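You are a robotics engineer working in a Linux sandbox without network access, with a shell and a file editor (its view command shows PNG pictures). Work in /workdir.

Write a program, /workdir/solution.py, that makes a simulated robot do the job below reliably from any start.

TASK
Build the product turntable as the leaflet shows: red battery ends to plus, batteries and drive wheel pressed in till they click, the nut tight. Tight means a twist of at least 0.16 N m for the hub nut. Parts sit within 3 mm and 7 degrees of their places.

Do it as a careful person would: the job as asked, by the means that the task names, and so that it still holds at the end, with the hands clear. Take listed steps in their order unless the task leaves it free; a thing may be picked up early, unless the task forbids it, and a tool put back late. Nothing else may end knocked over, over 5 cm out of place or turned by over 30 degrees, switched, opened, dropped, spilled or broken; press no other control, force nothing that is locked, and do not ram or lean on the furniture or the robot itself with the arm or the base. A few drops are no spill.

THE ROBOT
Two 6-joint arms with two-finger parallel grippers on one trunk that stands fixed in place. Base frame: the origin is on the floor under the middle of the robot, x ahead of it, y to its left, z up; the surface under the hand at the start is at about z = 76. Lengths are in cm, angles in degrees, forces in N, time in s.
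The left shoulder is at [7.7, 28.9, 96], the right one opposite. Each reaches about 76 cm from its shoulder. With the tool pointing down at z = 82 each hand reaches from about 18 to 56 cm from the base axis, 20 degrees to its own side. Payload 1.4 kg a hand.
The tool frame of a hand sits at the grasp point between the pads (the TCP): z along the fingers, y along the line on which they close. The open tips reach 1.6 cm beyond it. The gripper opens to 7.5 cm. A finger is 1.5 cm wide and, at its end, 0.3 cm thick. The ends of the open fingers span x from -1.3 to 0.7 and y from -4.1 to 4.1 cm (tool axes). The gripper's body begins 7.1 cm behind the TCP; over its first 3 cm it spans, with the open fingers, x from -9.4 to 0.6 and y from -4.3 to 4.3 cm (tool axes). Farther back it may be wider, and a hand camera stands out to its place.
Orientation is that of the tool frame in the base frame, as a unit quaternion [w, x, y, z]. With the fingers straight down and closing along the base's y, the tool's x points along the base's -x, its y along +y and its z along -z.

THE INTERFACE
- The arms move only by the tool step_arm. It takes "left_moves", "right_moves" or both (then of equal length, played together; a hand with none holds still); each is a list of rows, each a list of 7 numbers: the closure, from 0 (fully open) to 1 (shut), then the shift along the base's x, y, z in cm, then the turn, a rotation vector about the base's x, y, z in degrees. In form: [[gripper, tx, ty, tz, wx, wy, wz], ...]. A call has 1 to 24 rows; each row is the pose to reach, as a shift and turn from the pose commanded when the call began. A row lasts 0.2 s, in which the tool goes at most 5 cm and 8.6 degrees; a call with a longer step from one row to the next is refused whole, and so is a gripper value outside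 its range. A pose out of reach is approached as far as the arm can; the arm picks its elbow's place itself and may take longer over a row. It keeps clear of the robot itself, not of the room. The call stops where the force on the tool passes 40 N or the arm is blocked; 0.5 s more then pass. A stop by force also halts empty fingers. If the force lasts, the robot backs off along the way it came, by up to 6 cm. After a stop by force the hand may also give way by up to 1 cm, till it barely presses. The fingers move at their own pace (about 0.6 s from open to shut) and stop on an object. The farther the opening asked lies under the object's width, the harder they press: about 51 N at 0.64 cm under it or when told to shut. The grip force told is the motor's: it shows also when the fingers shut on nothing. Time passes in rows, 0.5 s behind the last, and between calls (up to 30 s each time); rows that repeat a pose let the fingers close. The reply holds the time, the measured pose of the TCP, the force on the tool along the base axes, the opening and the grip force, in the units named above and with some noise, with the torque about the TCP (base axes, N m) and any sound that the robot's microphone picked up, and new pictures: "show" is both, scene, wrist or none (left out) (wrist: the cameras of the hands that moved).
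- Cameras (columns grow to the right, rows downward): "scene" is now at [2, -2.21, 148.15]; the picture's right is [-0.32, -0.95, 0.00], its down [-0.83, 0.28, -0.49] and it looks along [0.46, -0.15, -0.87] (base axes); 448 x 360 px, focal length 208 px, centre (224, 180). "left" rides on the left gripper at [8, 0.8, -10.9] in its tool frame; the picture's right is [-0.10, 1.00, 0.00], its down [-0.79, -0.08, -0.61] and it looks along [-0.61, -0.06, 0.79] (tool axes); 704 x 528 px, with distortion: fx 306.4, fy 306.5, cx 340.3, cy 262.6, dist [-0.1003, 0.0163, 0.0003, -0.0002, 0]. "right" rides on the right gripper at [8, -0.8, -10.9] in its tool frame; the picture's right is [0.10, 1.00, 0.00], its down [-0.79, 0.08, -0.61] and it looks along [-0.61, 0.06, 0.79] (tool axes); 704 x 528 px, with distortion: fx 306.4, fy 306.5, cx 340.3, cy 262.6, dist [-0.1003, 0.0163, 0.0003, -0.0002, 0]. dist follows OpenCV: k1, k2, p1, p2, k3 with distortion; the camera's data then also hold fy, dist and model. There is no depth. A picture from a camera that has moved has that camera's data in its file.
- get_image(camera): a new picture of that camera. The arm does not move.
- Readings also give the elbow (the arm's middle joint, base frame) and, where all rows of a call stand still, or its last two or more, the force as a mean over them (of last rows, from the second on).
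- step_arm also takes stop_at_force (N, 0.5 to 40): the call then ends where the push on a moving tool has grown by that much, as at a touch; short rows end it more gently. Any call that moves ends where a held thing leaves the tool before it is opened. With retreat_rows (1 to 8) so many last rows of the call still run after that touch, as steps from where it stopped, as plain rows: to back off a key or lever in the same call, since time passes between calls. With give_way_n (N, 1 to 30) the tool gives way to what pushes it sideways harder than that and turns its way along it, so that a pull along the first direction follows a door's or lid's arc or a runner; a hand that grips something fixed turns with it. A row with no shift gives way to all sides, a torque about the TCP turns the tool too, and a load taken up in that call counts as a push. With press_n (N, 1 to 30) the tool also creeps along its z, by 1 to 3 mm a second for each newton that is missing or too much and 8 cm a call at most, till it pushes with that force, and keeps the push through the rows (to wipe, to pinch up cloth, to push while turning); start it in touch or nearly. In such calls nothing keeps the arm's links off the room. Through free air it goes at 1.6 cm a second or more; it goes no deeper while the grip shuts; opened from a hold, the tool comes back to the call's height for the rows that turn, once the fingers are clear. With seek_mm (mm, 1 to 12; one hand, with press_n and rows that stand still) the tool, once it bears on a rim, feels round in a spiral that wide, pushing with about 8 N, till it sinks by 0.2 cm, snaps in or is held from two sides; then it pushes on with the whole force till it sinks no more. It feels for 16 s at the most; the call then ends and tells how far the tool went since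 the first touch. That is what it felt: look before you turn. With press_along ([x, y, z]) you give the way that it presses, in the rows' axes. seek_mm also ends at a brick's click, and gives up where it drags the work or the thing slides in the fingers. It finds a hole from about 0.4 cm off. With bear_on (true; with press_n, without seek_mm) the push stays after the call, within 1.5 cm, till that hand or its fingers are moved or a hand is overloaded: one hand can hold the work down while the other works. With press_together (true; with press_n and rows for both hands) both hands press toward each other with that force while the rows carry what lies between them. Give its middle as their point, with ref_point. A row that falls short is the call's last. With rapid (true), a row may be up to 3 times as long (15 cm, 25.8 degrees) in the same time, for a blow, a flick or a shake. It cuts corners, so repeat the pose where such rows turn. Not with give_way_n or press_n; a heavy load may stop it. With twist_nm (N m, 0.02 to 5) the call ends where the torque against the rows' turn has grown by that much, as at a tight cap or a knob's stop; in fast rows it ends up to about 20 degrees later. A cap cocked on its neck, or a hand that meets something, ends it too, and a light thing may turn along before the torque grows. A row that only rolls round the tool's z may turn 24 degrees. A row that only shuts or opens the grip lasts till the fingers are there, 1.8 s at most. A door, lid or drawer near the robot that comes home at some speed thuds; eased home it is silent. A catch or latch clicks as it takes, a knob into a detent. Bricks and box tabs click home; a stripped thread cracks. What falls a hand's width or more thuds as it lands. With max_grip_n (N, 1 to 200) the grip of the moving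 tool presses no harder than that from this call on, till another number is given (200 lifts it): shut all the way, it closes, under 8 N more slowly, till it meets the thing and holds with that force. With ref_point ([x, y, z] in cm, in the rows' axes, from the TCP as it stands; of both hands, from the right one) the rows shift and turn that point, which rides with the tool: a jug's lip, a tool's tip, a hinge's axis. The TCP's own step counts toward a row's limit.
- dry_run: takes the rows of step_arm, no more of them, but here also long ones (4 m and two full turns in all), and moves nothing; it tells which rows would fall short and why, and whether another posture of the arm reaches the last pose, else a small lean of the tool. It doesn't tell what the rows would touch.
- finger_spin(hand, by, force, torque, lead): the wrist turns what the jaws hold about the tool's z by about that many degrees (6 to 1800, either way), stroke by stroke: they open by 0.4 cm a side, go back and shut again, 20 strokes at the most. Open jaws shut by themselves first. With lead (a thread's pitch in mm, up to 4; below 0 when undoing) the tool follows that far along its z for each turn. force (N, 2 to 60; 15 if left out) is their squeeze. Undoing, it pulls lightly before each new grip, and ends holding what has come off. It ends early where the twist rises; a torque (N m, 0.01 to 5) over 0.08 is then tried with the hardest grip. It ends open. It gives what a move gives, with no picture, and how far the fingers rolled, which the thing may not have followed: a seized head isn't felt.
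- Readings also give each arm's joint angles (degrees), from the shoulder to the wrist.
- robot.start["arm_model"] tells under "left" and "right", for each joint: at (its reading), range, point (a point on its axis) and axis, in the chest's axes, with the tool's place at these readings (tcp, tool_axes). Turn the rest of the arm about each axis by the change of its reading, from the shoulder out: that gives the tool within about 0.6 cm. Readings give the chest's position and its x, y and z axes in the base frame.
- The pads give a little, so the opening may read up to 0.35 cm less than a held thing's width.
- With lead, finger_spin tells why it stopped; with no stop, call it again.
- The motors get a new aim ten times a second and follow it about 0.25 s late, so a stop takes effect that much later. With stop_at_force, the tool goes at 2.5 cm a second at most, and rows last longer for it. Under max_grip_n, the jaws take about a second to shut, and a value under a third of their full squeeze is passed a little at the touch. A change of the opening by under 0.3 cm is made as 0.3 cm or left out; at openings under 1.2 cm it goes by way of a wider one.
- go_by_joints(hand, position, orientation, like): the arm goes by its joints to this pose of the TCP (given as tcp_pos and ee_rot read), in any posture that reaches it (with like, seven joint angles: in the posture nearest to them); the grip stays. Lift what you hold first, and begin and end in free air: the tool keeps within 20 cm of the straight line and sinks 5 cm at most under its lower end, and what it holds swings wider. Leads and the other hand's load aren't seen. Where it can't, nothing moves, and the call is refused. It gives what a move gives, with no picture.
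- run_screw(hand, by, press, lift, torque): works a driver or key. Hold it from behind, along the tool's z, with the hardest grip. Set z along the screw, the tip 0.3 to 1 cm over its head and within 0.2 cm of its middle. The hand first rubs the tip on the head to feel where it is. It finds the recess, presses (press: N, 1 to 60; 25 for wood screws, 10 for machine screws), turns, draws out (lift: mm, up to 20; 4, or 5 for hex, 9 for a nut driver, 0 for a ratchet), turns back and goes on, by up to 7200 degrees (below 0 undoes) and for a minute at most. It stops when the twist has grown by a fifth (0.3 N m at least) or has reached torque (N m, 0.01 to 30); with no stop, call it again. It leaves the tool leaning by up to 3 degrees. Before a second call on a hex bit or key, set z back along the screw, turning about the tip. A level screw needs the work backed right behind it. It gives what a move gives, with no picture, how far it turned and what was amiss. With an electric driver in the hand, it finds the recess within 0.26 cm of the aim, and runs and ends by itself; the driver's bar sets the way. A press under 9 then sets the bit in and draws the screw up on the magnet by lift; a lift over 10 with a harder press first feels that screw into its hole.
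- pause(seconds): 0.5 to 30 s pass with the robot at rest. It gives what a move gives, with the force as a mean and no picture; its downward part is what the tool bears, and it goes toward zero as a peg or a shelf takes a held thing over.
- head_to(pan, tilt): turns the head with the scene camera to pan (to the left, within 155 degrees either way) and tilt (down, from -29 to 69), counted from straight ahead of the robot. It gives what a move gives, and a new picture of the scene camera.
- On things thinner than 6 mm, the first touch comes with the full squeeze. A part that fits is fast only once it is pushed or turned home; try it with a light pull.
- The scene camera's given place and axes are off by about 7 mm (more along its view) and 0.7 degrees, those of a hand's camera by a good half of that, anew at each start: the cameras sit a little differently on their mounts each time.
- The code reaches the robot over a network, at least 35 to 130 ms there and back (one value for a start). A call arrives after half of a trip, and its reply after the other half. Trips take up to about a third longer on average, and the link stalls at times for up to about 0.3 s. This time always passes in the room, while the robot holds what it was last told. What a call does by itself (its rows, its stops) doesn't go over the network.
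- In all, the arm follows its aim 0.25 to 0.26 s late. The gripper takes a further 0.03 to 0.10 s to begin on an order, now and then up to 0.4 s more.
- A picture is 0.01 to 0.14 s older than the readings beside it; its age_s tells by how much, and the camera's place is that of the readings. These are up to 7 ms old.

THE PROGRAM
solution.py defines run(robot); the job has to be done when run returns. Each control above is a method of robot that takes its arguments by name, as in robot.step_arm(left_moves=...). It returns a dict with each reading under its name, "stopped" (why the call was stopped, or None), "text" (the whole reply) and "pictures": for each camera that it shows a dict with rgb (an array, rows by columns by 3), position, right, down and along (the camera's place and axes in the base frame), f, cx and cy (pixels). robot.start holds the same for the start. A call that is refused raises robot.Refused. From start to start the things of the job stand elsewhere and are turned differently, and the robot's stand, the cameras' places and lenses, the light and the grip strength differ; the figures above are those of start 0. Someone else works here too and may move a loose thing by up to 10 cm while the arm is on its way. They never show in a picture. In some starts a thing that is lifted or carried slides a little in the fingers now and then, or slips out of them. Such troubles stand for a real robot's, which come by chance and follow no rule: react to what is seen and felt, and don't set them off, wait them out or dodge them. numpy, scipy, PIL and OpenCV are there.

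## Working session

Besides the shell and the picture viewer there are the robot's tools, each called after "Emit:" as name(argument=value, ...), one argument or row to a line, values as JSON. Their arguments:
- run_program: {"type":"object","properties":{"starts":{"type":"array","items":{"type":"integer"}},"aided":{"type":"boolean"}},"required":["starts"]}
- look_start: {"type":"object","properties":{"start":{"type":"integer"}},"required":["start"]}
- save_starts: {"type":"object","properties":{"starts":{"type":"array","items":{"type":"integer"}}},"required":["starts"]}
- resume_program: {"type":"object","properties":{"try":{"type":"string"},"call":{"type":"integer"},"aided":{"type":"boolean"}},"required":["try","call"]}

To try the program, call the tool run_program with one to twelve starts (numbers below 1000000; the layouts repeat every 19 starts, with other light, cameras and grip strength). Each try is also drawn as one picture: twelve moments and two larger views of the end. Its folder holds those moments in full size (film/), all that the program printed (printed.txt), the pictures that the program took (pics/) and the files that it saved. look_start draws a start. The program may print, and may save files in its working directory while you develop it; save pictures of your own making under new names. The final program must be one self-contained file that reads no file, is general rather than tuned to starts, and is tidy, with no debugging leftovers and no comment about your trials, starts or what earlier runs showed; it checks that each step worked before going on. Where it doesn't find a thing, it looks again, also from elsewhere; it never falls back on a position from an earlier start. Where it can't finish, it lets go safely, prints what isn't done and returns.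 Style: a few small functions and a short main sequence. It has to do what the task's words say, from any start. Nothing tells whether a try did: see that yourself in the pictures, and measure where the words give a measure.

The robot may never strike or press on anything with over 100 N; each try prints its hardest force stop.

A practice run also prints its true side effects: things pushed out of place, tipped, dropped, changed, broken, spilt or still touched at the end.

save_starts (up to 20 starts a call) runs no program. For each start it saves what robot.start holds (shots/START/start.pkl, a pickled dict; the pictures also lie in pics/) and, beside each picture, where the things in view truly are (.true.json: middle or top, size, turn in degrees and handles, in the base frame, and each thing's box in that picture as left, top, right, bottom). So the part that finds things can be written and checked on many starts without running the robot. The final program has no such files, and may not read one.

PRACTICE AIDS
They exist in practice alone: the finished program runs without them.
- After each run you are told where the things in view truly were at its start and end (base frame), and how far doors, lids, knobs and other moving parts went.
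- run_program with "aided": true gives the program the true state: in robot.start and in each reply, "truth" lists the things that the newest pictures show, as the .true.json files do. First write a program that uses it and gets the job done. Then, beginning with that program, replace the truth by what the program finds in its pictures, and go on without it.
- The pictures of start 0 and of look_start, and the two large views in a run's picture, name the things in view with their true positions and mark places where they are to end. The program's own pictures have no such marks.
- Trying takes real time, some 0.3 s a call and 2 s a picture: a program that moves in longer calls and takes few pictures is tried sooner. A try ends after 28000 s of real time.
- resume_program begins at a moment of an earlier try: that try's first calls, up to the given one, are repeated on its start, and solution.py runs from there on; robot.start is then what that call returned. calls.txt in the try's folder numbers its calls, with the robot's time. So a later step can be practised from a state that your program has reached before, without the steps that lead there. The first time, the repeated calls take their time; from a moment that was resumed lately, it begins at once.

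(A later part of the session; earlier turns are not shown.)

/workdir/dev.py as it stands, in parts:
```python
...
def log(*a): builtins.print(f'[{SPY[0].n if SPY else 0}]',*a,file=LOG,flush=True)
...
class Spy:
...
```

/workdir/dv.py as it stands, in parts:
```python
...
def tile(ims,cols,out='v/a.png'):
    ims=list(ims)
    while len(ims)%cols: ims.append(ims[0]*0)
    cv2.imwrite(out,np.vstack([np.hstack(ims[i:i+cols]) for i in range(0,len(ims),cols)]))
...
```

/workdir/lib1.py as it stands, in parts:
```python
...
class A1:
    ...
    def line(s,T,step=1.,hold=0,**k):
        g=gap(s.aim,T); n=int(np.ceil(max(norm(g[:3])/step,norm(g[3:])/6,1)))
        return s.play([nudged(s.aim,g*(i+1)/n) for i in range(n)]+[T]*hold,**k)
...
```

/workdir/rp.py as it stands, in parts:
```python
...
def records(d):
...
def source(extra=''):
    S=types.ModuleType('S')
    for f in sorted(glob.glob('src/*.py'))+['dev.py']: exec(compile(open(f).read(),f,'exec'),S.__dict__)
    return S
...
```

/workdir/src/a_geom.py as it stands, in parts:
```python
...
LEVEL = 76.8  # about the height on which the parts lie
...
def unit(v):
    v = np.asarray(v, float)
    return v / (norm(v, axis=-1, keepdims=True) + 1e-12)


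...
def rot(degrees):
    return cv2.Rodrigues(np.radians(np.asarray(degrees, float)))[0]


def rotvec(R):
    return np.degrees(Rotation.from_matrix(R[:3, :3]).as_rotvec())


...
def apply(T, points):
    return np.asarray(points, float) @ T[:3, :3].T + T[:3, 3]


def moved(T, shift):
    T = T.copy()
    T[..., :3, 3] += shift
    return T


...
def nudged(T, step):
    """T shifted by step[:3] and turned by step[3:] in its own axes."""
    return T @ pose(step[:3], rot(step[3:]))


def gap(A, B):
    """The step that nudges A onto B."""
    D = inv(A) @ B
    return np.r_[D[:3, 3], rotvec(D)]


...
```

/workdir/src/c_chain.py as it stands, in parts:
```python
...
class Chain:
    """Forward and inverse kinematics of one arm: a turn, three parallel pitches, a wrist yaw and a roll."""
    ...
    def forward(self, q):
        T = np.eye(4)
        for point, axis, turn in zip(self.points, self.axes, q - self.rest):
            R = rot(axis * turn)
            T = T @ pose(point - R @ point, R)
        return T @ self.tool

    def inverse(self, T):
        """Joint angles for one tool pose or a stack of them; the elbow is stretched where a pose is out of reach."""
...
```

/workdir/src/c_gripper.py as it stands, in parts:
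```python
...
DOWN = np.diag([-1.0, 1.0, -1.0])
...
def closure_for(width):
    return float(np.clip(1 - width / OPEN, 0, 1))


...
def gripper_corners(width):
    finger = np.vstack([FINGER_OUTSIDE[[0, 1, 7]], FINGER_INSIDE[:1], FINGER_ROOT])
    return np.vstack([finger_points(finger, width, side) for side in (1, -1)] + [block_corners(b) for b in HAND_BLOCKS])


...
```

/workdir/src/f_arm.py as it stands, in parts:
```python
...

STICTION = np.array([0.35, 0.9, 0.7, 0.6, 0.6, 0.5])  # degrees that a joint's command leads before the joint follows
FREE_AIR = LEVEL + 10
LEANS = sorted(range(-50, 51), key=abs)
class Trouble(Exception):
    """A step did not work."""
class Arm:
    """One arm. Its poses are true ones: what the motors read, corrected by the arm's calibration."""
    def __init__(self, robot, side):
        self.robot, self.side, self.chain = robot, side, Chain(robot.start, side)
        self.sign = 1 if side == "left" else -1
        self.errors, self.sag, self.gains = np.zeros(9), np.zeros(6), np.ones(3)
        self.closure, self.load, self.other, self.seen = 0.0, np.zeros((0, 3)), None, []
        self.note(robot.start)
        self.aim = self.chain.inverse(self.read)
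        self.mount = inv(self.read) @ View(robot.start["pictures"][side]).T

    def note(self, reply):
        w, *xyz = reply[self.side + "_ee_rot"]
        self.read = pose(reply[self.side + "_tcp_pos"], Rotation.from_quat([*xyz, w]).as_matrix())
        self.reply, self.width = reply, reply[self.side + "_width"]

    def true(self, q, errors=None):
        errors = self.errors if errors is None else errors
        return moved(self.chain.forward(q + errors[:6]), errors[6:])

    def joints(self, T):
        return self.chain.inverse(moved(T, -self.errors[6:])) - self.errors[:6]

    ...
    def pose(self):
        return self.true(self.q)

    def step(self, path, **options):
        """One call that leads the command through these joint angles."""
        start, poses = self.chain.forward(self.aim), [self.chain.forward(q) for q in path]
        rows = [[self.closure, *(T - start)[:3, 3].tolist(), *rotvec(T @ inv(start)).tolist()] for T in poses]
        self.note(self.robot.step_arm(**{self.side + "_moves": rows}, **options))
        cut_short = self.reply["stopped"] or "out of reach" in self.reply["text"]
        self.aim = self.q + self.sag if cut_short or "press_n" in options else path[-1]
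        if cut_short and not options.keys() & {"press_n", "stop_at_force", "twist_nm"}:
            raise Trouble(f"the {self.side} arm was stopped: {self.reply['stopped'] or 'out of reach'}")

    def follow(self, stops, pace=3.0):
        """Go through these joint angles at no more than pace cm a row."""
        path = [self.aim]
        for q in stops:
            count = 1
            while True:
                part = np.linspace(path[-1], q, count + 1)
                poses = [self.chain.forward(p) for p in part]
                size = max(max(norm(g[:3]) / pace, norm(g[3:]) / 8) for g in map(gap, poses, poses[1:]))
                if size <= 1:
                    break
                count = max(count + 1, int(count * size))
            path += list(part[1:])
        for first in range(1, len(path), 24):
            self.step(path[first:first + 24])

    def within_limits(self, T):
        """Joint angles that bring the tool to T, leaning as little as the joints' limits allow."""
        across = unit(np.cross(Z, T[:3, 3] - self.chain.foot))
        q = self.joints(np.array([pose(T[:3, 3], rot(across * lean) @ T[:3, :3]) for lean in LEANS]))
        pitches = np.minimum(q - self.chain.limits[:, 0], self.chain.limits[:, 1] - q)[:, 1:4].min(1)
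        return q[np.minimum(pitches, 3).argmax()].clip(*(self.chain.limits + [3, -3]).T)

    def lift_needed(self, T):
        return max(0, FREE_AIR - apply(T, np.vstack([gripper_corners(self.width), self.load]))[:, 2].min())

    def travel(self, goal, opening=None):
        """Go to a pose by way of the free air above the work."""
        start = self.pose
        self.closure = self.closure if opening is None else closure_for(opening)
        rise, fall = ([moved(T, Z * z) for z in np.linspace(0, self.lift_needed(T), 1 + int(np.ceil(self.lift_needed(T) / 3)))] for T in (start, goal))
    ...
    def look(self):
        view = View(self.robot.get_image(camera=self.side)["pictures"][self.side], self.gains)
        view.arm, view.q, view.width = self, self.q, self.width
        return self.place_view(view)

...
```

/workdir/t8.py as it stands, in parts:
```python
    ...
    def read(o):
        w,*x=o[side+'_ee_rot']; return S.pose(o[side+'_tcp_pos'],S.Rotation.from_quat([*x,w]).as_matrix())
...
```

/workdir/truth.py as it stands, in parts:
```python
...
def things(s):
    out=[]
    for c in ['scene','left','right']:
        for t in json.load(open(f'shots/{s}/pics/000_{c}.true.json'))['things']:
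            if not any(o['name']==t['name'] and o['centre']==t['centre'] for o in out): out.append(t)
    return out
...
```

```bash
cd /workdir; cat src/h_bench.py src/i_plan.py src/j_handle.py dev.py ex.py; cat mk.sh
```

```text
# ---------------------------------------------------------------- knowing where things are

# What each camera looks at in a survey, as an offset from the base (mirrored for the right arm), and by how much it turns for it.
SURVEY = [((0, 0), 0), ((-2, 2), 55), ((-2, 2), -55), ((-9, 16), 0), ((5, 20), 0), ((15, 6), 0)]


class Bench:
    """The arms, the product, and the parts that still lie about."""

    def __init__(self, robot):
        self.robot, self.product = robot, Product()
        self.arms = left, right = Arm(robot, "left"), Arm(robot, "right")
        left.other, right.other = right, left
        self.loose, self.views, self.failures = [Part(kind) for kind in PARTS], [], []

    def obstacles(self, but=None):
        return np.vstack([self.product.points()] + [part.points() for part in self.loose if part is not but and part.pose is not None])

    def spot_base(self):
        """Places where the head's camera sees something like the base."""
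        for arm in self.arms:
            arm.park()
        view = View(self.robot.head_to(pan=0, tilt=55)["pictures"]["scene"])
        return base_spots(view, np.array([48, 0, LEVEL]), 28)

    def look_around(self, arm, centre, plan):
        arm.other.park()
        views = []
        for (x, y), turn in plan:
            target = centre + [x, y * arm.sign, 1]
            wish = rot(Z * turn) @ unit((target - arm.chain.foot) * [1, 1, 0]) * 0.5 - Z
            cost, T = arm.vantage(target, wish, 27, np.zeros((0, 3)), FREE_AIR + 1)
            if np.isfinite(cost):
                arm.travel(T, OPEN)
                views.append(arm.look())
        return views

    def set_up(self):
        """Find the base, calibrate both arms on it and find the parts."""
        centre = self.spot_base()[0]
        for arm in sorted(self.arms, key=lambda arm: norm(arm.chain.foot - centre)):
            views = self.look_around(arm, centre, SURVEY)
            calibrate(arm, views, self.product, centre)
            self.views += views
        self.find_parts([view.arm.place_view(view) for view in self.views], self.loose)

    def find_parts(self, views, parts):
        """Give each of these parts the free place at which the views agree best that one of its kind lies."""
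        centre, seen = self.product.pose[:3, 3], {}
        for part in parts:
            part.pose = None
        for part in parts:
            kind = part.kind
            if kind.name not in seen:
                seen[kind.name] = [s for view in views for s in sightings(view, kind, centre, 42)]
            free = [s for s in seen[kind.name] if not self.is_taken(s)]
            support, T = max((agreed(s, free, kind.shape) for s in free), key=lambda entry: entry[0], default=(0, None))
            part.pose = T if support > 0.9 else None

    def is_taken(self, sighting):
        """Whether a sighting falls on the base or on a part that is known already."""
        known = [(part.pose, part.shape) for part in self.loose if part.pose is not None]
        return norm((sighting.T - self.product.pose)[:2, 3]) < 7.5 or any(off_ray(sighting, T[:3, 3]) < max(1.4, shape.radius - 1) for T, shape in known)

    def see_base(self, view):
        T, quality = find_base(view, self.product, [self.product.pose], 1.5)
        log('base', quality, None if T is None else gap(self.product.pose, T))
        if quality < 0.5:
            raise Trouble("the base isn't where it was")
        self.product.pose = T

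    def inspect(self, arm, part):
        """Look at a part closely from two sides."""
        arm.other.park()
        kind, seen = part.kind, []
        for turn in (-45, 45):
            target = part.pose[:3, 3]
            wish = rot(Z * turn) @ unit((target - arm.chain.foot) * [1, 1, 0]) * 0.55 - Z
            cost, T = arm.vantage(target, wish, 17 + 0.8 * kind.shape.radius, self.obstacles(), target[2] + 2)
            arm.travel(T, OPEN)
            found = [s for s in sightings(arm.look(), kind, target, 5 + kind.shape.radius) if off_ray(s, target) < 2.5]
            log('inspect', kind.name, cost, [(s.T[:3, 3], s.T[:3, 2], round(s.quality, 2)) for s in found])
            seen += sorted(found, key=lambda s: off_ray(s, target) / 5 - s.quality)[:1]
        part.pose, quality = fused(seen, kind.shape)
        log('fused', part.pose[:3, 3], part.pose[:3, 2], quality)


# ---------------------------------------------------------------- choosing arm and grip

ROOM = 0.9  # how much wider than a part the fingers open for it
Carry = namedtuple("Carry", "arm grip start end")


def alike(kind, T):
    """The poses in which a part looks as it does at T."""
    up = T[2, :3]
    T = T @ turned(Z * np.degrees(np.arctan2(up[1], up[0])))
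    return np.array([T @ turned(X * flip) @ turned(Z * turn) for flip in (0, 180)[:1 + kind.reversible] for turn in range(0, 360, 10)])


def holds(arms, kind, T, obstacles, lift=3):
    """For each arm and grip: the lowest cost of holding a part at T that way, and the part's pose for it."""
    poses, floor = alike(kind, T), T[2, 3] - kind.shape.resting_height(T[:3, 2])
    costs = np.array([arm.costs(poses @ grip.T, obstacles, floor, grip.width, grip.width + ROOM, lift) + grip.cost / 2
                      for arm in arms for grip in kind.grips])
    return costs.min(1), poses[costs.argmin(1)]


def plan(arms, kind, start, end, hover, rests, obstacles):
    """The first carry of the easiest way from start to end, which may lead over resting places; and whether it is the whole way."""
    places = [holds(arms, kind, start, obstacles), holds(arms, kind, end, obstacles, hover + 0.5)]
    if (places[0][0] + places[1][0]).min() > 6:
        places += [holds(arms, kind, T, obstacles) for T in rests()]
    costs = np.array([cost for cost, _ in places])
    steps = np.array([(cost + costs).min(1) for cost in costs]) + 6
    left = steps[:, 1] * (np.arange(len(places)) != 1) if np.isfinite(steps[1, 1]) else None
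    if left is None:
        raise Trouble(f"no arm reaches the place of the {kind.name}")
    for _ in range(3):
        left = np.minimum(left, (steps + left).min(1))
    to = 1 + np.argmin((steps[0] + left)[1:])
    if not np.isfinite(left[0]):
        raise Trouble(f"no arm can take the {kind.name} to its place")
    way = np.argmin(costs[0] + costs[to])
    log('plan', kind.name, 'to', to, 'arm', arms[way // len(kind.grips)].side, 'grip', way % len(kind.grips), costs[0][way], costs[to][way], 'total', left[0])
    return Carry(arms[way // len(kind.grips)], kind.grips[way % len(kind.grips)], places[0][1][way], places[to][1][way]), to == 1


# ---------------------------------------------------------------- taking and carrying a part

def backed(T, distance):
    return T @ pose(-Z * distance)


def refit(view, shape, T, slide, slack):
    """The pose of a shape that lies within about slide cm of T in the picture, and the quality of that fit."""
    guesses = [T] + ranked(view, shape.edges, [T], slide)
    return best_of(fit_part([view], shape, guess, slack, prior=guess, reaches=(4, 3, 2, 2)) for guess in guesses)


class Hand:
    """An arm at work on one part."""

    def __init__(self, bench, part, carry):
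        self.bench, self.part, self.shape = bench, part, part.shape
        self.arm, self.grip, self.hold = carry.arm, carry.grip, None
        part.pose = carry.start

    def see_part(self):
        T, quality = refit(self.arm.look(), self.shape, self.part.pose, 1.0, np.r_[0.2 - 0.18 * abs(self.part.pose[2, :3]), 1.5, 1.5, 1.5])
        log('see_part', quality, (T - self.part.pose)[:3, 3], angle(T[:3, 2], self.part.pose[:3, 2]))
        if quality < 0.35:
            raise Trouble(f"the {self.part.kind.name} isn't where it was")
        self.part.pose = T
        return T @ self.grip.T

    def take(self):
        arm, grip = self.arm, self.grip
        arm.other.park()
        arm.travel(backed(self.part.pose @ grip.T, 5), grip.width + ROOM)
        goal = self.see_part()
        arm.settle(backed(goal, 2.8), -goal[:3, 2], 0.15)
        goal = self.see_part()
        arm.slide((goal - arm.pose)[:3, 3])
        goal = self.see_part()
        log('at part', gap(goal, arm.pose))
        seen = inv(arm.pose) @ self.part.pose
        arm.set_opening(0, max_grip_n=self.part.kind.squeeze)
        log('width', arm.width, grip.width, arm.reply[arm.side + '_grip_force'])
        self.hold = pose(seen[:3, 3] * [1, 0, 1], grip.T[:3, :3].T)
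        self.check_width()
        arm.load = apply(self.hold, self.shape.points)
        arm.rise(Z * 4)
        self.see_hold(arm.look())

    def check_width(self):
        if not -0.55 < self.arm.width - self.grip.width < 0.25:
            raise Trouble(f"the {self.part.kind.name} isn't held as it should be")

    def see_hold(self, view):
        """Find how the part sits in the fingers, and mask it in the view."""
        self.check_width()
        tool, closing = self.arm.pose, abs(self.hold[1, :3])
        gripper, view.hidden = view.hidden, np.zeros_like(view.hidden)
        T, quality = refit(view, self.shape, tool @ self.hold, 0.8, np.r_[0.2 - 0.15 * closing, 0.5 + 2 * closing])
        log('hold', quality, gap(self.hold, inv(tool) @ T), (inv(tool) @ T)[:3, 3])
        self.hold, self.part.pose, view.hidden = inv(tool) @ T, T, gripper
        view.hide(self.part.points())

    def bring(self, seat, hover):
        """Bring the part to hover cm over its seat in the base, as the hand's camera sees both."""
        arm, product = self.arm, self.bench.product
        arm.travel(product.pose @ moved(seat, Z * (hover + 2)) @ inv(self.hold))
        for attempt in range(6):
            view = arm.look()
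            self.see_hold(view)
            if self.shape is not PLATTER:
                self.bench.see_base(view)
            miss = (inv(product.pose) @ self.part.pose - moved(seat, Z * hover))[:3]
            log('miss', miss[:, 3], np.degrees(miss[:, 2]))
            if norm(miss[:2, 3]) < 0.07 + 0.02 * attempt and abs(miss[2, 3]) < 0.3 and norm(miss[:, 2]) < 0.04:
                return
            arm.settle(product.pose @ moved(seat, Z * hover) @ inv(self.hold), product.pose[:3, 2], 0.06)
        raise Trouble(f"the {self.part.kind.name} doesn't come to rest over its place")

    def let_go(self):
        self.arm.set_opening(self.grip.width + 0.6)
        self.arm.load = np.zeros((0, 3))
        self.arm.rise(-self.arm.pose[:3, 2] * 3.5)


# ================================================================ development only
import pickle, time, builtins, os
np.set_printoptions(suppress=True,precision=2,linewidth=200)
REPLAY=os.environ.get('REPLAY')
LOG=None if REPLAY else open('log.txt','w')
SPY=[]
def log(*a): builtins.print(f'[{SPY[0].n if SPY else 0}]',*a,file=LOG,flush=True)
TRUTH={}
def _strip(o):
    o=dict(o)
    if o.get('pictures'): o['pictures']={k:{a:b for a,b in p.items() if a!='rgb'} for k,p in o['pictures'].items()}
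    return o
QUIET=('time_s','left joints','right joints','stops so far','left_','right_','chest','head pan','picture','Picture','truth')
class Spy:
    def __init__(s,r):
        s.r=r; s.n=0; s.start=r.start; s.Refused=r.Refused; s.take(r.start); SPY[:]=[s]
        s.f=None if REPLAY else open('calls.pkl','wb')
        s.save('start',{},r.start)
    def save(s,k,a,o):
        if s.f: pickle.dump((k,a,_strip(o)),s.f); s.f.flush()
    def take(s,o):
        if o.get('truth'):
            for n in {t['name'] for t in o['truth']}: TRUTH[n]=[t for t in o['truth'] if t['name']==n]
    def __getattr__(s,k):
        def f(**a):
            try: o=getattr(s.r,k)(**a)
            except s.Refused as e:
                s.save(k,a,{'refused':str(e)}); log('REFUSED',k,e); raise
            s.n+=1; s.take(o); s.save(k,a,o)
            extra=[l for l in o.get('text','').split('\n') if l.strip() and not l.startswith(QUIET)]
            if (o.get('stopped') or extra) and k!='get_image': log('>>',k,o.get('stopped'),' / '.join(extra)[:400])
            return o
        return f
_look=Arm.look
def look(self):
    v=_look(self); v.n=self.robot.n; v.side=self.side; v.gains=self.gains; VIEWS.append(v); return v
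Arm.look=look
VIEWS=[]

def save_state(b,tag):
    arms=[{k:v for k,v in a.__dict__.items() if k not in('robot','other','reply')} for a in b.arms]
    names={id(k.shape):i for i,k in enumerate(PARTS)}
    for a in arms: a['chain']=a['chain'].__dict__
    pickle.dump(dict(arms=arms,base=b.product.pose,fitted=[(names[id(s)],T) for s,T in b.product.fitted],loose=[(names[id(p.shape)],p.pose) for p in b.loose]),open(f'state_{tag}.pkl','wb'))
    log('STATE',tag,'call',b.robot.n)
def load_state(robot,path):
    d=pickle.load(open(path,'rb')); b=Bench.__new__(Bench); b.robot=robot; b.product=Product(); b.views=[]; b.failures=[]
    b.arms=[Arm.__new__(Arm) for _ in range(2)]
    for a,o,s in zip(b.arms,b.arms[::-1],d['arms']):
        c=Chain.__new__(Chain); c.__dict__.update(s['chain']); a.__dict__.update(s); a.chain=c; a.robot=robot; a.other=o
    b.product.pose=d['base']; b.product.fitted=[(PARTS[i].shape,T) for i,T in d['fitted']]; b.loose=[]
    for i,T in d['loose']: b.loose.append(Part(PARTS[i])); b.loose[-1].pose=T
    return b
def rel_truth(name):
    B=TRUTH['turntable base'][0]; R=rot(Z*B['yaw'])
    return [(R.T@(np.array(t['centre'])-B['centre'])+Z*3.9,t['yaw']-B['yaw'],t.get('tilt')) for t in TRUTH.get(name,[]) if norm(np.array(t['centre'])[:2]-B['centre'][:2])<9]
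def feel(arm,b,h,what):
    log(what,(inv(b.product.pose)@arm.pose@h.hold)[:3,3],arm.reply[arm.side+'_ft_force'],arm.reply[arm.side+'_moment'],arm.width,'lead',round(arm.lead(-Z),2))
def tr(*names): return [(t['name'][:4],t['centre'],t['yaw'],t['tilt']) for n in names or ('turntable base','platter','hub nut') for t in TRUTH.get(n,[])]
def stroke(arm,P,degrees,sink,T0=None):
    T0=arm.true(arm.aim-arm.sag) if T0 is None else T0; n=int(np.ceil(abs(degrees)/7.8))
    qs=np.array([arm.within_limits(P@pose(-Z*sink*i/n,rot(Z*-degrees*i/n))@inv(P)@T0) for i in range(n+1)])
    arm.follow(list((qs+arm.sag)[1:]))
def nudge(arm,T):
    q=arm.joints(T); arm.follow([q+arm.sag+0.7*STICTION*np.clip((q-arm.q)/0.15,-1,1)])
def run(robot):
    b=load_state(Spy(robot),'/workdir/runs/023_start0/state_s11.pkl')
    N=pickle.load(open('/workdir/runs/021_start0/nut.pkl','rb'))
    part=[p for p in b.loose if p.kind is NUTS][0]; arm=b.arms[1]; grip=Grip(pose(Z*1.2,DOWN),2.9,None,0)
    h=Hand(b,part,Carry(arm,grip,N,None)); h.hold=inv(grip.T)
    down=-b.product.pose[:3,2]; R=N[:3,:3]; z=7.9
    for k,force in enumerate((20,20,30,45)):
        if k:
            arm.set_opening(6)
            stroke(arm,b.product.pose,-span,0,pose(apply(b.product.pose,Z*(z+1)),R@rot(Z*-span))@grip.T)
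        goal=pose(apply(b.product.pose,Z*z),R)@grip.T
        nudge(arm,moved(goal,Z*.8)); nudge(arm,goal)
        arm.set_opening(0,max_grip_n=force); feel(arm,b,h,f'{k} shut {arm.reply["right_grip_force"]}')
        cuts=[0,140,160,180] if k==0 else [0,4,8,16,30,45]; span=cuts[-1]
        for a0,a1 in zip(cuts,cuts[1:]):
            stroke(arm,b.product.pose,a1-a0,.0,moved(pose(apply(b.product.pose,Z*z),R@rot(Z*-a0))@grip.T,down*.2)); feel(arm,b,h,f'   {a1} {[(t[1][2],t[2]) for t in tr()]} lag {gap(arm.pose,arm.true(arm.aim-arm.sag))[5]:.1f} {arm.reply.get("heard")}')
    arm.set_opening(6)
    arm.rise(Z*4); arm.look()
#!/bin/sh
cat src/*.py dev.py ${1:-ex.py} > solution.py && python -c "import ast;ast.parse(open('solution.py').read())"
```

```bash
cd /workdir; cat rp.py dv.py truth.py ev.py; ls; ls runs
```

```text
"""Replay of a recorded run: from rp import *; S,robot=load('runs/010_start0')"""
import os,pickle,glob,sys,cv2,numpy as np,types
os.environ['REPLAY']='1'
class Refused(Exception): pass
class End(BaseException): pass
def records(d):
    out=[]
    with open(d+'/calls.pkl','rb') as f:
        while True:
            try: out.append(pickle.load(f))
            except EOFError: break
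    files={c:sorted(glob.glob(f'{d}/pics/*_{c}.png'),key=lambda p:int(os.path.basename(p).split('_')[0])) for c in('scene','left','right')}
    for k,a,o in out[::-1]:
        for c,p in (o.get('pictures') or {}).items(): p['file']=files[c].pop() if files[c] else None
    return out
def with_rgb(o):
    o=dict(o)
    if o.get('pictures'): o['pictures']={c:dict(p,rgb=cv2.imread(p['file'])[...,::-1].copy()) for c,p in o['pictures'].items()}
    return o
class Robot:
    Refused=Refused
    def __init__(s,d,stop=10**9): s.rec=records(d); s.start=with_rgb(s.rec[0][2]); s.i=0; s.stop=stop; s.warned=False
    def __getattr__(s,k):
        def f(**a):
            s.i+=1
            if s.i>=len(s.rec) or s.i>s.stop: raise End()
            n,b,o=s.rec[s.i]
            if n!=k: print('replay: call',s.i,'was',n,'now',k); raise End()
            if not s.warned and any(key.endswith('moves') and (np.shape(a[key])!=np.shape(b.get(key)) or abs(np.array(a[key])-b[key]).max()>.05) for key in a):
                print('replay: diverges at',s.i); s.warned=True
            if 'refused' in o: raise Refused(o['refused'])
            return with_rgb(o)
        return f
def module(path='solution.py'):
    S=types.ModuleType('S'); exec(compile(open(path).read(),path,'exec'),S.__dict__); return S
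def source(extra=''):
    S=types.ModuleType('S')
    for f in sorted(glob.glob('src/*.py'))+['dev.py']: exec(compile(open(f).read(),f,'exec'),S.__dict__)
    return S
def rundir(x):
    return sorted(glob.glob(f'runs/{x}*'))[0] if not os.path.isdir(str(x)) else x
"""dev vision helpers"""
from rp import *
def view_of(S,o,side,gains=1.0): return S.View(with_rgb(o)['pictures'][side],gains)
def draw(S,view,T,edges,sc=4,half=60,centre=None,col=(255,0,255),im=None):
    uv,n,seen=S.in_picture(view,T,edges); c=np.rint(view.project(T[:3,3]) if centre is None else centre).astype(int)
    if im is None:
        M=np.array([[sc,0,-(c[0]-half)*sc],[0,sc,-(c[1]-half)*sc]],float)
        im=cv2.warpAffine(view.rgb[...,::-1].copy(),M,(int(2*half*sc),)*2,flags=cv2.INTER_CUBIC)
    for p,s in zip(uv,seen):
        if s: cv2.circle(im,tuple(np.rint((p-c+half)*sc).astype(int)),1,col,-1)
    return im
def tile(ims,cols,out='v/a.png'):
    ims=list(ims)
    while len(ims)%cols: ims.append(ims[0]*0)
    cv2.imwrite(out,np.vstack([np.hstack(ims[i:i+cols]) for i in range(0,len(ims),cols)]))
def run_views(S,d,state):
    """calibrated hand views of a recorded run"""
    rec=records(d); b=S.load_state(None,state); views=[]; truth=None
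    for i,(k,a,o) in enumerate(rec):
        if 'left_tcp_pos' in o:
            for arm in b.arms: arm.note(o)
        if k=='get_image' and a['camera']!='scene':
            arm=b.arms[a['camera']=='right']; v=view_of(S,o,arm.side,arm.gains)
            v.q,v.width,v.arm=arm.q,arm.width,arm; arm.place_view(v); v.i=i; v.tool=arm.pose; v.truth=o.get('truth',[]); views.append(v)
    return b,views
def truth_of(v,name): return [np.array(t['centre']) for t in v.truth if t['name']==name]
import json,glob
def things(s):
    out=[]
    for c in ['scene','left','right']:
        for t in json.load(open(f'shots/{s}/pics/000_{c}.true.json'))['things']:
            if not any(o['name']==t['name'] and o['centre']==t['centre'] for o in out): out.append(t)
    return out
if __name__=='__main__':
    import pickle
    for s in range(19):
        d=pickle.load(open(f'shots/{s}/start.pkl','rb'))
        print('---',s,d['left_tcp_pos'],d['right_tcp_pos'],d['head pan, tilt'],d['pictures']['scene']['f'],d['pictures']['left']['f'],d['pictures']['right']['f'],d['chest position'])
        for t in sorted(things(s),key=lambda t:t['name']):
            if t['name'] in('mobile phone','table tripod','demonstration ear block'): continue
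            print('  ',t['name'][:12],t['centre'],t.get('yaw'),t.get('tilt'),t.get('foot_top_z'), t['size'] if s<2 else '')
from rp import *
import sys,time
def truth_of(rec):
    T=[]
    for k,a,o in rec:
        for t in o.get('truth') or []:
            if not any(t['name']==u['name'] and t['centre']==u['centre'] for u in T): T.append(t)
    return T
if __name__=='__main__':
  for d in sys.argv[1:]:
    S=source(); R=Robot(d); R.warned=True; t0=time.time()
    b=S.Bench(S.Spy(R))
    try: b.set_up()
    except (End,S.Trouble) as e: print(d,repr(e))
    T=truth_of(R.rec)
    if b.product.pose is None: continue
    off=b.product.pose[:3,3]-[t for t in T if t['name']=='turntable base'][0]['centre']; off[2]=0
    print(d,'%.0fs'%(time.time()-t0),'offset',off,[a.errors for a in b.arms])
    out=[]
    for p in b.loose:
        if p.pose is None: out.append(p.kind.name+' NONE'); continue
        c=p.pose[:3,3]+(p.pose[:3,2]*.6 if p.kind.name=='motor' else 0)-off
        t=min([t for t in T if t['name']==p.kind.name],key=lambda t:np.linalg.norm(c-t['centre']))
        out.append(f"{p.kind.name[:5]} {np.round(c-t['centre'],1)} t{S.angle(p.pose[:3,2],S.Z):.0f}/{t.get('tilt')}")
    print('   ',' | '.join(out))
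an1.py
an2.py
an3.py
an4.py
ba0.py
dev.py
ds.py
dv.py
ev.py
ex.py
fitbase.py
fitfinger.py
lib0.py
lib1.py
mk.sh
mont.py
pics
rect.py
rp.py
runs
shots
solution.py
src
start0
t1.py
t10.py
t11.py
t12.py
t13.py
t14.py
t15.py
t16.py
t17.py
t18.py
t2.py
t3.py
t4.py
t5.py
t6.py
t7.py
t8.py
t9.py
truth.py
v
002_start6
003_start6
004_start16
005_start16
006_start16
007_start16
008_start0
008_start1
008_start10
008_start12
008_start16
008_start3
009_start0
009_start4
010_start0
010_start4
011_start0
011_start10
011_start3
011_start4
012_start0
013_start0
014_start0
015_start0
016_start0
017_start0
018_start0
019_start0
020_start0
021_start0
022_start0
023_start0
024_start0
025_start0
```

```bash
cd /workdir; python - <<'E'
from truth import *
for s in range(19):
    T=things(s); out=[]
    for n in ['turntable base','battery','motor','drive wheel','roller','platter','hub nut','plinth']:
        for t in T:
            if t['name']==n: out.append(f"{n[:3] if n!='turntable base' else 'B'}({t['centre'][0]:.0f},{t['centre'][1]:.0f},{t['centre'][2]:.1f}|{t.get('yaw')},{t.get('tilt')})")
    print(s,' '.join(out))
print({t['name'] for s in range(19) for t in things(s)})
print(things(0)[0])
E
```

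```text
0 B(42,-12,80.7|-91.0,0) bat(55,-24,77.5|148.0,0) bat(55,-14,77.5|97.0,0) mot(45,14,78.4|-25.0,0) dri(40,10,77.3|69.0,0) rol(30,9,77.8|-118.0,0) rol(36,0,78.4|-101.0,0) rol(43,2,78.5|127.0,30) pla(38,-41,78.2|21.0,0) hub(51,14,77.5|-80.0,0) pli(54,-6,78.9|80.0,0)
1 B(31,-9,80.7|77.0,0) bat(34,19,77.3|107.0,15) bat(42,5,78.3|-70.0,0) mot(48,15,78.4|77.0,0) dri(40,15,77.3|142.0,0) rol(54,-15,76.9|-163.0,90) rol(35,12,77.8|112.0,0) rol(37,6,78.4|87.0,22) pla(34,-31,78.2|-179.0,0) hub(48,-2,77.5|108.0,0) pli(51,-22,78.9|88.0,0)
2 B(40,-4,80.7|-90.0,0) bat(52,12,78.3|162.0,11) bat(56,-1,77.5|-51.0,0) mot(28,-4,78.4|11.0,0) dri(41,19,77.3|-90.0,0) rol(47,17,77.8|163.0,0) rol(39,8,78.6|-1.0,18) rol(38,11,78.4|-88.0,22) pla(38,-29,78.2|12.0,0) hub(27,8,77.1|-14.0,32) pli(59,-18,78.6|13.0,11)
3 B(42,-16,80.7|-169.0,0) bat(60,-6,77.5|150.0,0) bat(39,13,77.5|-168.0,0) mot(30,-2,77.2|86.0,90) dri(46,11,77.3|-90.0,0) rol(59,-14,77.8|-65.0,0) rol(51,9,77.7|172.0,90) rol(42,-7,77.8|-2.0,13) pla(43,-41,78.2|-112.0,0) hub(58,11,77.5|1.0,0) pli(62,-27,78.9|143.0,0)
4 B(51,2,80.7|-91.0,0) bat(57,22,77.5|-160.0,0) mot(35,2,77.2|-92.0,90) dri(48,24,77.3|-177.0,0) rol(39,23,77.8|163.0,0) rol(45,17,78.4|-94.0,0) rol(53,11,77.7|144.0,90) pla(50,-24,78.2|-173.0,0) hub(63,27,77.5|-121.0,0) pli(68,-2,78.7|-75.0,13)
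5 B(36,-13,80.7|-90.0,0) bat(50,5,77.5|-54.0,0) bat(48,-12,77.5|-75.0,0) mot(24,-13,78.4|27.0,0) dri(37,10,77.3|-90.0,0) rol(22,4,76.9|38.0,90) rol(40,-1,78.5|4.0,13) rol(37,7,77.7|170.0,90) pla(37,-42,78.2|170.0,0) hub(51,12,77.5|123.0,0) pli(52,-26,78.9|46.0,0)
6 B(45,-2,80.7|-85.0,0) bat(35,-7,77.5|88.0,0) bat(47,-13,77.5|-3.0,0) mot(59,18,78.4|-172.0,0) dri(44,21,77.3|-85.0,0) rol(60,12,77.8|-47.0,0) rol(46,11,78.5|68.0,22) rol(49,13,78.6|-113.0,0) pla(43,-27,78.2|97.0,0) hub(58,25,77.5|-24.0,0) pli(60,-14,78.9|132.0,0)
7 B(36,-12,80.7|-90.0,0) bat(51,-13,77.5|-64.0,0) bat(44,0,78.3|13.0,1) mot(51,12,78.4|-14.0,0) dri(36,11,77.3|-90.0,0) rol(23,-1,77.8|17.0,0) rol(30,12,77.8|-156.0,0) rol(41,4,78.6|40.0,0) pla(47,-36,78.2|169.0,0) hub(24,-10,77.5|-16.0,0) pli(48,-22,78.9|-90.0,0)
8 B(45,-7,80.7|-90.0,0) bat(62,-6,77.4|-168.0,17) bat(53,0,77.5|16.0,0) mot(42,18,78.4|-94.0,0) dri(50,16,77.3|172.0,0) rol(56,-13,77.8|-75.0,0) rol(41,16,77.8|1.0,90) rol(47,10,78.4|-83.0,42) pla(39,-31,78.2|22.0,0) hub(62,8,77.5|-37.0,0) pli(31,-12,78.6|98.0,12)
9 B(36,-1,80.7|-174.0,0) bat(56,17,77.5|-49.0,0) bat(34,8,77.5|6.0,158) mot(53,25,78.4|-92.0,0) dri(43,23,77.3|-175.0,0) rol(28,21,77.8|-59.0,0) rol(40,17,78.4|-130.0,0) rol(42,13,78.5|-117.0,2) pla(44,-25,78.2|15.0,0) hub(56,7,77.5|-120.0,0) pli(58,-6,78.9|-129.0,0)
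10 B(52,3,80.7|-86.0,0) bat(38,2,77.3|19.0,15) bat(67,4,77.5|31.0,0) mot(46,32,77.2|2.0,90) dri(51,26,77.3|-86.0,0) rol(51,13,77.7|-17.0,90) rol(56,24,77.8|-50.0,0) pla(46,-24,78.2|-43.0,6) hub(38,9,76.9|70.0,10) pli(67,-10,78.9|-8.0,0)
11 B(35,2,80.7|-91.0,0) bat(42,27,77.5|134.0,0) bat(49,23,77.5|173.0,0) mot(20,27,77.2|-93.0,90) dri(36,25,77.3|-91.0,0) rol(23,7,77.8|-165.0,0) rol(31,17,78.6|-160.0,18) rol(30,25,77.8|-22.0,0) pla(41,-21,78.2|0.0,0) hub(53,18,76.9|71.0,9) pli(53,7,78.7|-50.0,12)
12 B(34,-9,80.7|-91.0,0) bat(50,9,77.5|2.0,0) bat(49,2,77.5|98.0,0) mot(23,-1,78.4|-61.0,0) dri(39,13,77.3|167.0,0) rol(23,4,77.8|18.0,0) rol(36,4,78.5|-29.0,11) rol(29,12,77.7|163.0,90) pla(41,-35,78.2|-141.0,0) hub(22,19,76.7|60.0,0) pli(52,-12,78.8|117.0,16)
13 B(46,-2,80.7|-90.0,0) bat(61,10,77.5|81.0,0) bat(63,16,77.3|1.0,15) mot(39,27,77.2|2.0,90) dri(44,22,77.3|-110.0,0) rol(35,19,77.8|-57.0,0) rol(47,12,78.5|57.0,8) rol(47,16,78.5|-52.0,19) pla(39,-24,78.2|25.0,0) hub(53,23,77.5|-102.0,0) pli(62,-1,78.9|-126.0,0)
14 B(40,-10,80.7|-90.0,0) bat(55,3,77.5|-178.0,0) bat(28,6,77.5|-72.0,0) mot(28,-17,78.4|98.0,0) dri(41,13,77.3|-90.0,0) rol(28,-9,77.8|-94.0,0) rol(38,4,78.6|55.0,0) rol(44,4,78.4|-147.0,90) pla(55,-30,78.2|180.0,0) hub(56,-6,77.5|-140.0,0) pli(58,-15,78.7|-43.0,14)
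15 B(36,-12,80.7|-90.0,0) bat(48,6,77.9|160.0,11) bat(48,-8,77.5|-64.0,0) mot(26,10,78.4|-122.0,0) dri(32,12,77.3|-78.0,0) rol(27,0,78.6|6.0,0) rol(32,9,77.7|129.0,90) rol(37,3,78.4|-90.0,0) pla(28,-38,78.1|173.0,5) hub(47,11,77.5|-77.0,0) pli(51,-17,78.9|-179.0,0)
16 B(34,3,80.7|-91.0,0) bat(47,4,77.5|-163.0,0) bat(22,28,77.5|-170.0,0) mot(51,24,78.4|-101.0,0) dri(35,26,77.3|-91.0,0) rol(48,19,77.8|-179.0,0) rol(30,12,77.7|-93.0,90) rol(36,15,78.5|136.0,31) pla(40,-24,78.2|114.0,0) hub(43,27,77.5|-174.0,0) pli(47,-2,78.9|-179.0,0)
17 B(50,-7,80.7|-90.0,0) bat(37,6,77.2|-173.0,14) bat(58,20,77.3|-73.0,15) mot(44,16,78.4|-90.0,0) dri(48,18,77.3|2.0,0) rol(40,16,77.8|-14.0,0) rol(56,10,78.6|158.0,0) rol(47,16,77.8|-44.0,135) pla(46,-27,78.2|179.0,0) hub(38,0,77.5|112.0,0) pli(66,-12,78.9|-47.0,0)
18 B(40,-12,80.7|-90.0,0) bat(33,12,77.5|112.0,0) bat(55,-14,77.5|-129.0,0) mot(27,13,78.0|123.0,26) dri(39,12,77.3|1.0,0) rol(59,2,77.0|91.0,90) rol(36,-3,77.8|-171.0,157) rol(40,9,77.7|-178.0,90) pla(35,-35,78.2|35.0,0) hub(57,15,77.1|105.0,40) pli(53,-27,78.9|-53.0,0)
{'table tripod', 'turntable leaflet', 'birch work board', 'demonstration ear block', 'camera head', 'platter', 'hub nut', 'roller', 'mobile phone', 'camera swivel arm', 'turntable base', 'ribbed parts board', 'pocket camera', 'plinth', 'battery', 'drive wheel', 'motor'}
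{'name': 'turntable base', 'centre': [41.5, -11.7, 80.7], 'size': [17.0, 17.0, 7.9], 'yaw': -91.0, 'tilt': 0, 'foot_top_z': [76.8, 84.7], 'box': [191, 157, 235, 197]}
```

View /workdir/start0/pics/000_scene.png

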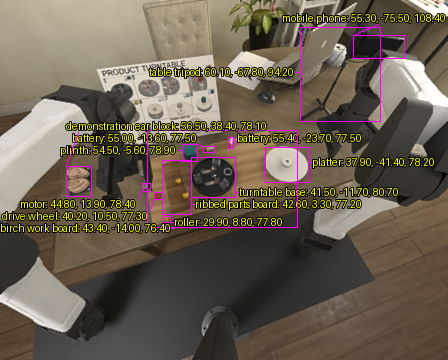

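```bash
cd /workdir; mkdir -p old; cp -r src old/src_a; python - <<'E'
s=open('src/f_arm.py').read()
head=s[:s.index('    def step(self, path')]
tail=s[s.index('    def look(self):'):]
head=head.replace("STICTION = np.array([0.35, 0.9, 0.7, 0.6, 0.6, 0.5])  # degrees","FRICTION = np.array([0.3, 0.75, 0.6, 0.5, 0.5, 0.42])  # degrees").replace("FREE_AIR = LEVEL + 10","FREE_AIR = LEVEL + 11")
head=head.replace("self.closure, self.load, self.other, self.seen = 0.0, np.zeros((0, 3)), None, []","self.closure, self.load, self.other, self.seen, self.heard = 0.0, NOTHING, None, [], \"\"")
head=head.replace("LEANS =","NOTHING = np.zeros((0, 3))\nLEANS =")
head=head.replace('''        self.reply, self.width = reply, reply[self.side + "_width"]
''','''        self.force, self.moment, self.width = (np.array(reply[self.side + name]) for name in ("_ft_force", "_moment", "_width"))
''')
mid='''    def step(self, path, **options):
        """One call that leads the command through these joint angles."""
        start, poses = self.chain.forward(self.aim), [self.chain.forward(q) for q in path]
        rows = [[self.closure, *(T - start)[:3, 3].tolist(), *rotvec(T @ inv(start)).tolist()] for T in poses]
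        try:
            reply = self.robot.step_arm(**{self.side + "_moves": rows}, **options)
        except self.robot.Refused as refusal:
            raise Trouble(f"a move of the {self.side} arm was refused: {refusal}") from None
        self.note(reply)
        self.aim, self.heard = path[-1], self.heard + str(reply.get("heard") or "")
        if reply["stopped"] or "out of reach" in reply["text"]:
            self.aim = self.q + self.sag
            raise Trouble(f"the {self.side} arm was stopped: {reply['stopped'] or 'out of reach'}")

    def follow(self, stops, pace):
        """Lead the command through these joint angles at no more than pace cm a row."""
        path = [self.aim]
        for q in stops:
            count = 1
            while True:
                part = np.linspace(path[-1], q, count + 1)
                poses = [self.chain.forward(p) for p in part]
                size = max(max(norm(g[:3]) / pace, norm(g[3:]) / 8) for g in map(gap, poses, poses[1:]))
                if size <= 1:
                    break
                count = max(count + 1, int(count * size))
            path += list(part[1:])
        for first in range(1, len(path), 24):
            self.step(path[first:first + 24])

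    def within_limits(self, T):
        """Joint angles that bring the tool to T, leaning as little as the joints' limits allow."""
        across = unit(np.cross(Z, T[:3, 3] - self.chain.foot))
        q = self.joints(np.array([pose(T[:3, 3], rot(across * lean) @ T[:3, :3]) for lean in LEANS]))
        pitches = np.minimum(q - self.chain.limits[:, 0], self.chain.limits[:, 1] - q)[:, 1:4].min(1)
        return q[np.minimum(pitches, 3).argmax()].clip(*(self.chain.limits + [3, -3]).T)

    def glide(self, poses, pace=0.7, learn=0.0):
        """Go through these poses, each joint's command leading by its sag and its friction. In free air, learn the sag from the miss.
        In touch, the soft arm presses with 4 to 10 N for each cm that a pose lies beyond it."""
        q, path = self.q, []
        slack = np.clip(self.aim - self.sag - q, -FRICTION, FRICTION)
        for goal in map(self.within_limits, poses):
            slack, q = np.clip(slack + 6 * (goal - q), -FRICTION, FRICTION), goal
            path.append(q + self.sag + slack)
        self.follow(path, pace)
        self.sag = np.clip(self.sag + learn * (q - self.q), -4, 4)

    def straight(self, goal, **options):
        """Go to a pose along a straight line."""
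        start = self.pose
        step = gap(start, goal)
        self.glide([nudged(start, step * share) for share in np.linspace(0, 1, 2 + int(norm(step[:3]) / 0.6))[1:]], **options)

    def relax(self):
        self.follow([self.q + self.sag], 0.7)

    def set_opening(self, width, **options):
        self.closure = closure_for(width)
        self.step([self.aim] * 2, **options)

    def lift_needed(self, T):
        return max(0, FREE_AIR - apply(T, np.vstack([gripper_corners(self.width), self.load]))[:, 2].min())

    def travel(self, goal, opening=None):
        """Go to a pose by way of the free air above the work."""
        start = self.pose
        self.closure = self.closure if opening is None else closure_for(opening)
        rise, fall = ([moved(T, Z * z) for z in np.linspace(0, self.lift_needed(T), 1 + int(np.ceil(self.lift_needed(T) / 2.5)))] for T in (start, goal))
        across = [self.true(q) for q in np.linspace(self.within_limits(rise[-1]), self.within_limits(fall[-1]), 2 + int(norm(gap(start, goal)) / 25))]
        self.glide(rise[1:] + [moved(T, Z * self.lift_needed(T)) for T in across[1:-1]] + fall[::-1], pace=3, learn=0.8)

    def park(self):
        goal = pose([26, 45 * self.sign, 98], DOWN)
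        if norm((self.pose - goal)[:3, 3]) > 4:
            self.travel(goal)

'''
open('src/f_arm.py','w').write(head+mid+tail)
E
cat > ex.py <<'E'
def run(robot):
    robot=Spy(robot); rng=np.random.default_rng(0)
    for side,P,R in (('left',[40,5,90],DOWN),('right',[48,-8,90],rot(Y*-20)@rot(Z*50)@DOWN)):
        arm=Arm(robot,side); T0=pose(P,R); arm.travel(T0); log(side,'travel miss',(arm.pose-T0)[:3,3],arm.sag)
        for mode in ('direct0','direct.5','above.5'):
            E=[]
            for k in range(8):
                T=moved(T0,rng.normal(0,.25,3)); e=[]
                for it in range(4):
                    if mode=='direct0': arm.glide([T],learn=0.15)
                    elif mode=='direct.5': arm.glide([T],learn=0.5)
                    else: arm.glide([moved(T,Z*.5),moved(T,Z*.25),T],learn=0.5)
                    e.append((arm.pose-T)[:3,3])
                E.append(e)
            E=np.array(E); log(side,mode,'xy rms',np.sqrt((E[...,:2]**2).sum(2).mean(0)),'z',np.sqrt((E[...,2]**2).mean(0)),'best',norm(E[...,:2],axis=2).min(1))
        for k in range(3):
            T=moved(T0,rng.normal(0,.25,3)); arm.glide([T],learn=.5); arm.glide([T],learn=.5); e=[]
            for h in np.arange(0,3,.35):
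                G=moved(T,-Z*h); arm.glide([G]); e.append((arm.pose-G)[:3,3])
            log('down',np.array(e).T)
            arm.straight(T); log('up',(arm.pose-T)[:3,3])
        arm.park()
E
./mk.sh
```

```text
(no output)
```

Emit:
run_program(
  starts=[0],
)

```text
start 0: the program ran to its end; ended at 312 s after 268 calls; force stops 0; side effects: none; picture: runs/026_start0/film.png
truly, at the start (base frame, cm): turntable base middle [41.5, -11.7, 80.7], turned -91.0 degrees; roller middle [29.9, 8.8, 77.8], turned -118.0 degrees; roller middle [36.4, 0.4, 78.4], turned -101.0 degrees; roller middle [43.0, 1.8, 78.5], turned 127.0 degrees; motor middle [44.8, 13.9, 78.4], turned -25.0 degrees; platter middle [37.9, -41.4, 78.2], turned 21.0 degrees; plinth middle [54.5, -5.6, 78.9], turned 80.0 degrees; battery middle [55.4, -23.7, 77.5], turned 148.0 degrees; battery middle [55.0, -13.6, 77.5], turned 97.0 degrees; drive wheel middle [40.2, 10.5, 77.3], turned 69.0 degrees; hub nut middle [51.3, 13.8, 77.5], turned -80.0 degrees; ribbed parts board middle [42.6, 3.3, 77.2], turned -91.0 degrees; birch work board middle [43.4, -14.0, 76.4], turned -91.0 degrees; table tripod middle [60.1, -67.8, 94.2], turned -90.0 degrees; mobile phone middle [55.3, -75.5, 108.4], turned -112.0 degrees; demonstration ear block middle [56.5, 38.4, 78.1], turned -90.0 degrees
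truly, at the end (base frame, cm): turntable base middle [41.5, -11.7, 80.7], turned -91.0 degrees; roller middle [29.9, 8.8, 77.8], turned -118.0 degrees; roller middle [36.4, 0.4, 78.4], turned -101.0 degrees; roller middle [43.0, 1.8, 78.5], turned 127.0 degrees; motor middle [44.8, 13.9, 78.4], turned -25.0 degrees; platter middle [37.9, -41.4, 78.2], turned 21.0 degrees; plinth middle [54.5, -5.6, 78.9], turned 80.0 degrees; battery middle [55.4, -23.7, 77.5], turned 148.0 degrees; battery middle [55.0, -13.6, 77.5], turned 97.0 degrees; drive wheel middle [40.2, 10.5, 77.3], turned 69.0 degrees; hub nut middle [51.3, 13.8, 77.5], turned -80.0 degrees; demonstration ear block middle [56.5, 38.4, 78.1], turned -90.0 degrees; table tripod middle [60.1, -67.8, 94.2], turned -90.0 degrees; birch work board middle [43.4, -14.0, 76.4], turned -91.0 degrees; mobile phone middle [55.3, -75.5, 108.4], turned -112.0 degrees; pocket camera middle [60.0, -70.1, 109.4], turned -112.0 degrees
truly, parts that move: camera swivel arm turns from -90 (shut) to 90 (open) degrees: -0 at the start, -0 to -0 on the way, -0 at the end
```

```bash
cd /workdir; cut -c1-200 runs/026_start0/log.txt
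```

```text
[1] left travel miss [-0.06  0.06  0.25] [ 0.06  0.17  0.15 -0.34  0.13  0.15]
[33] left direct0 xy rms [0.17 0.11 0.11 0.11] z [0.29 0.17 0.06 0.15] best [0.06 0.05 0.09 0.07 0.07 0.06 0.05 0.06]
[65] left direct.5 xy rms [0.21 0.18 0.21 0.21] z [0.3  0.11 0.16 0.18] best [0.1  0.11 0.09 0.17 0.22 0.14 0.12 0.17]
[97] left above.5 xy rms [0.19 0.15 0.14 0.18] z [0.13 0.15 0.1  0.2 ] best [0.16 0.04 0.13 0.1  0.08 0.1  0.12 0.11]
[108] down [[-0.18 -0.18 -0.03  0.05 -0.29 -0.07 -0.02 -0.18 -0.18]
 [ 0.1   0.16 -0.06  0.02  0.06  0.08  0.03 -0.05  0.13]
 [-0.36 -0.38 -0.09  0.05 -0.29 -0.03  0.07  0.   -0.18]]
[109] up [-0.04  0.04 -0.16]
[120] down [[-0.02  0.03 -0.19  0.02 -0.08 -0.03  0.03 -0.02 -0.09]
 [-0.15  0.16 -0.05  0.06  0.03 -0.1  -0.05 -0.12  0.09]
 [-0.05 -0.07 -0.06  0.08  0.06  0.22  0.1   0.07 -0.03]]
[121] up [-0.01 -0.15 -0.  ]
[132] down [[ 0.38 -0.09 -0.03 -0.14 -0.02  0.18  0.03  0.05 -0.06]
 [-0.18 -0.11  0.16 -0.09  0.   -0.05 -0.19 -0.01 -0.12]
 [ 0.23 -0.06 -0.08  0.28  0.1   0.21  0.3   0.09  0.24]]
[133] up [ 0.08  0.02 -0.14]
[135] right travel miss [-0.21  0.15 -0.1 ] [-0.18  0.05 -0.22  0.02  0.08 -0.25]
[167] right direct0 xy rms [0.15 0.14 0.11 0.14] z [0.22 0.18 0.12 0.12] best [0.06 0.05 0.1  0.07 0.01 0.1  0.13 0.05]
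[199] right direct.5 xy rms [0.13 0.15 0.15 0.14] z [0.27 0.18 0.16 0.15] best [0.09 0.04 0.1  0.05 0.12 0.16 0.08 0.08]
[231] right above.5 xy rms [0.13 0.12 0.21 0.15] z [0.18 0.15 0.24 0.16] best [0.11 0.14 0.02 0.03 0.12 0.04 0.07 0.06]
[242] down [[-0.01 -0.07 -0.05 -0.02 -0.16 -0.09 -0.1  -0.03 -0.1 ]
 [ 0.08 -0.19  0.11 -0.08  0.08 -0.17  0.04 -0.11  0.09]
 [-0.07 -0.15  0.2  -0.02  0.07 -0.01  0.15  0.08  0.03]]
[243] up [ 0.02 -0.14 -0.15]
[254] down [[-0.18  0.03 -0.11 -0.01 -0.09 -0.02  0.    0.07  0.04]
 [ 0.06 -0.05  0.15 -0.08  0.16 -0.1   0.02  0.12 -0.09]
 [-0.26 -0.02 -0.06 -0.29 -0.04  0.01  0.08  0.05 -0.08]]
[255] up [-0.05  0.08 -0.42]
[266] down [[-0.   -0.11 -0.07  0.05  0.08 -0.02 -0.06  0.02 -0.13]
 [-0.14  0.07 -0.09  0.05  0.   -0.09  0.16 -0.06  0.03]
 [-0.11  0.01 -0.3  -0.07  0.07 -0.28  0.02 -0.1  -0.26]]
[267] up [ 0.1  -0.12 -0.47]
```

```bash
cd /workdir; cat > t19.py <<'E'
from dv import *
S=source(); d=sys.argv[1]; rec=records(d); start=rec[0][2]
data={}
for side in('left','right'):
    ch=S.Chain(start,side)
    def rd(o):
        w,*xyz=o[side+'_ee_rot']; return S.pose(o[side+'_tcp_pos'],S.Rotation.from_quat([*xyz,w]).as_matrix())
    C=rd(start); rows=[]
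    for i,(k,a,o) in enumerate(rec[1:],1):
        if k=='step_arm' and side+'_moves' in a:
            r=np.array(a[side+'_moves'][-1]); C=S.pose(C[:3,3]+r[1:4],S.rot(r[4:])@C[:3,:3])
            rows.append(np.r_[i,ch.inverse(C),ch.inverse(rd(o)),len(a[side+'_moves'])])
    data[side]=np.array(rows)
pickle.dump(data,open('v/fr.pkl','wb'))
ims=[]
for side in data:
    D=data[side][2:-1]; aim,q=D[:,1:7],D[:,7:13]
    for j in range(6):
        im=np.full((300,300,3),255,np.uint8); off=np.median(aim[:,j]-q[:,j])
        x=aim[1:,j]-q[:-1,j]-off; y=aim[1:,j]-q[1:,j]-off
        for g in np.arange(-2,2.1,.5):
            c=(0,0,0) if g==0 else (220,220,220)
            cv2.line(im,(int(150+g*75),0),(int(150+g*75),300),c); cv2.line(im,(0,int(150-g*75*1.5)),(300,int(150-g*75*1.5)),c)
        for a,b in zip(x,y): cv2.circle(im,(int(150+a*75),int(150-b*75*1.5)),2,(0,0,255),-1)
        cv2.putText(im,f'{side} {j} {off:.2f}',(5,15),0,.5,(0,0,0)); ims.append(im)
tile(ims,4)
E
python t19.py runs/026_start0
```

```text
(no output)
```

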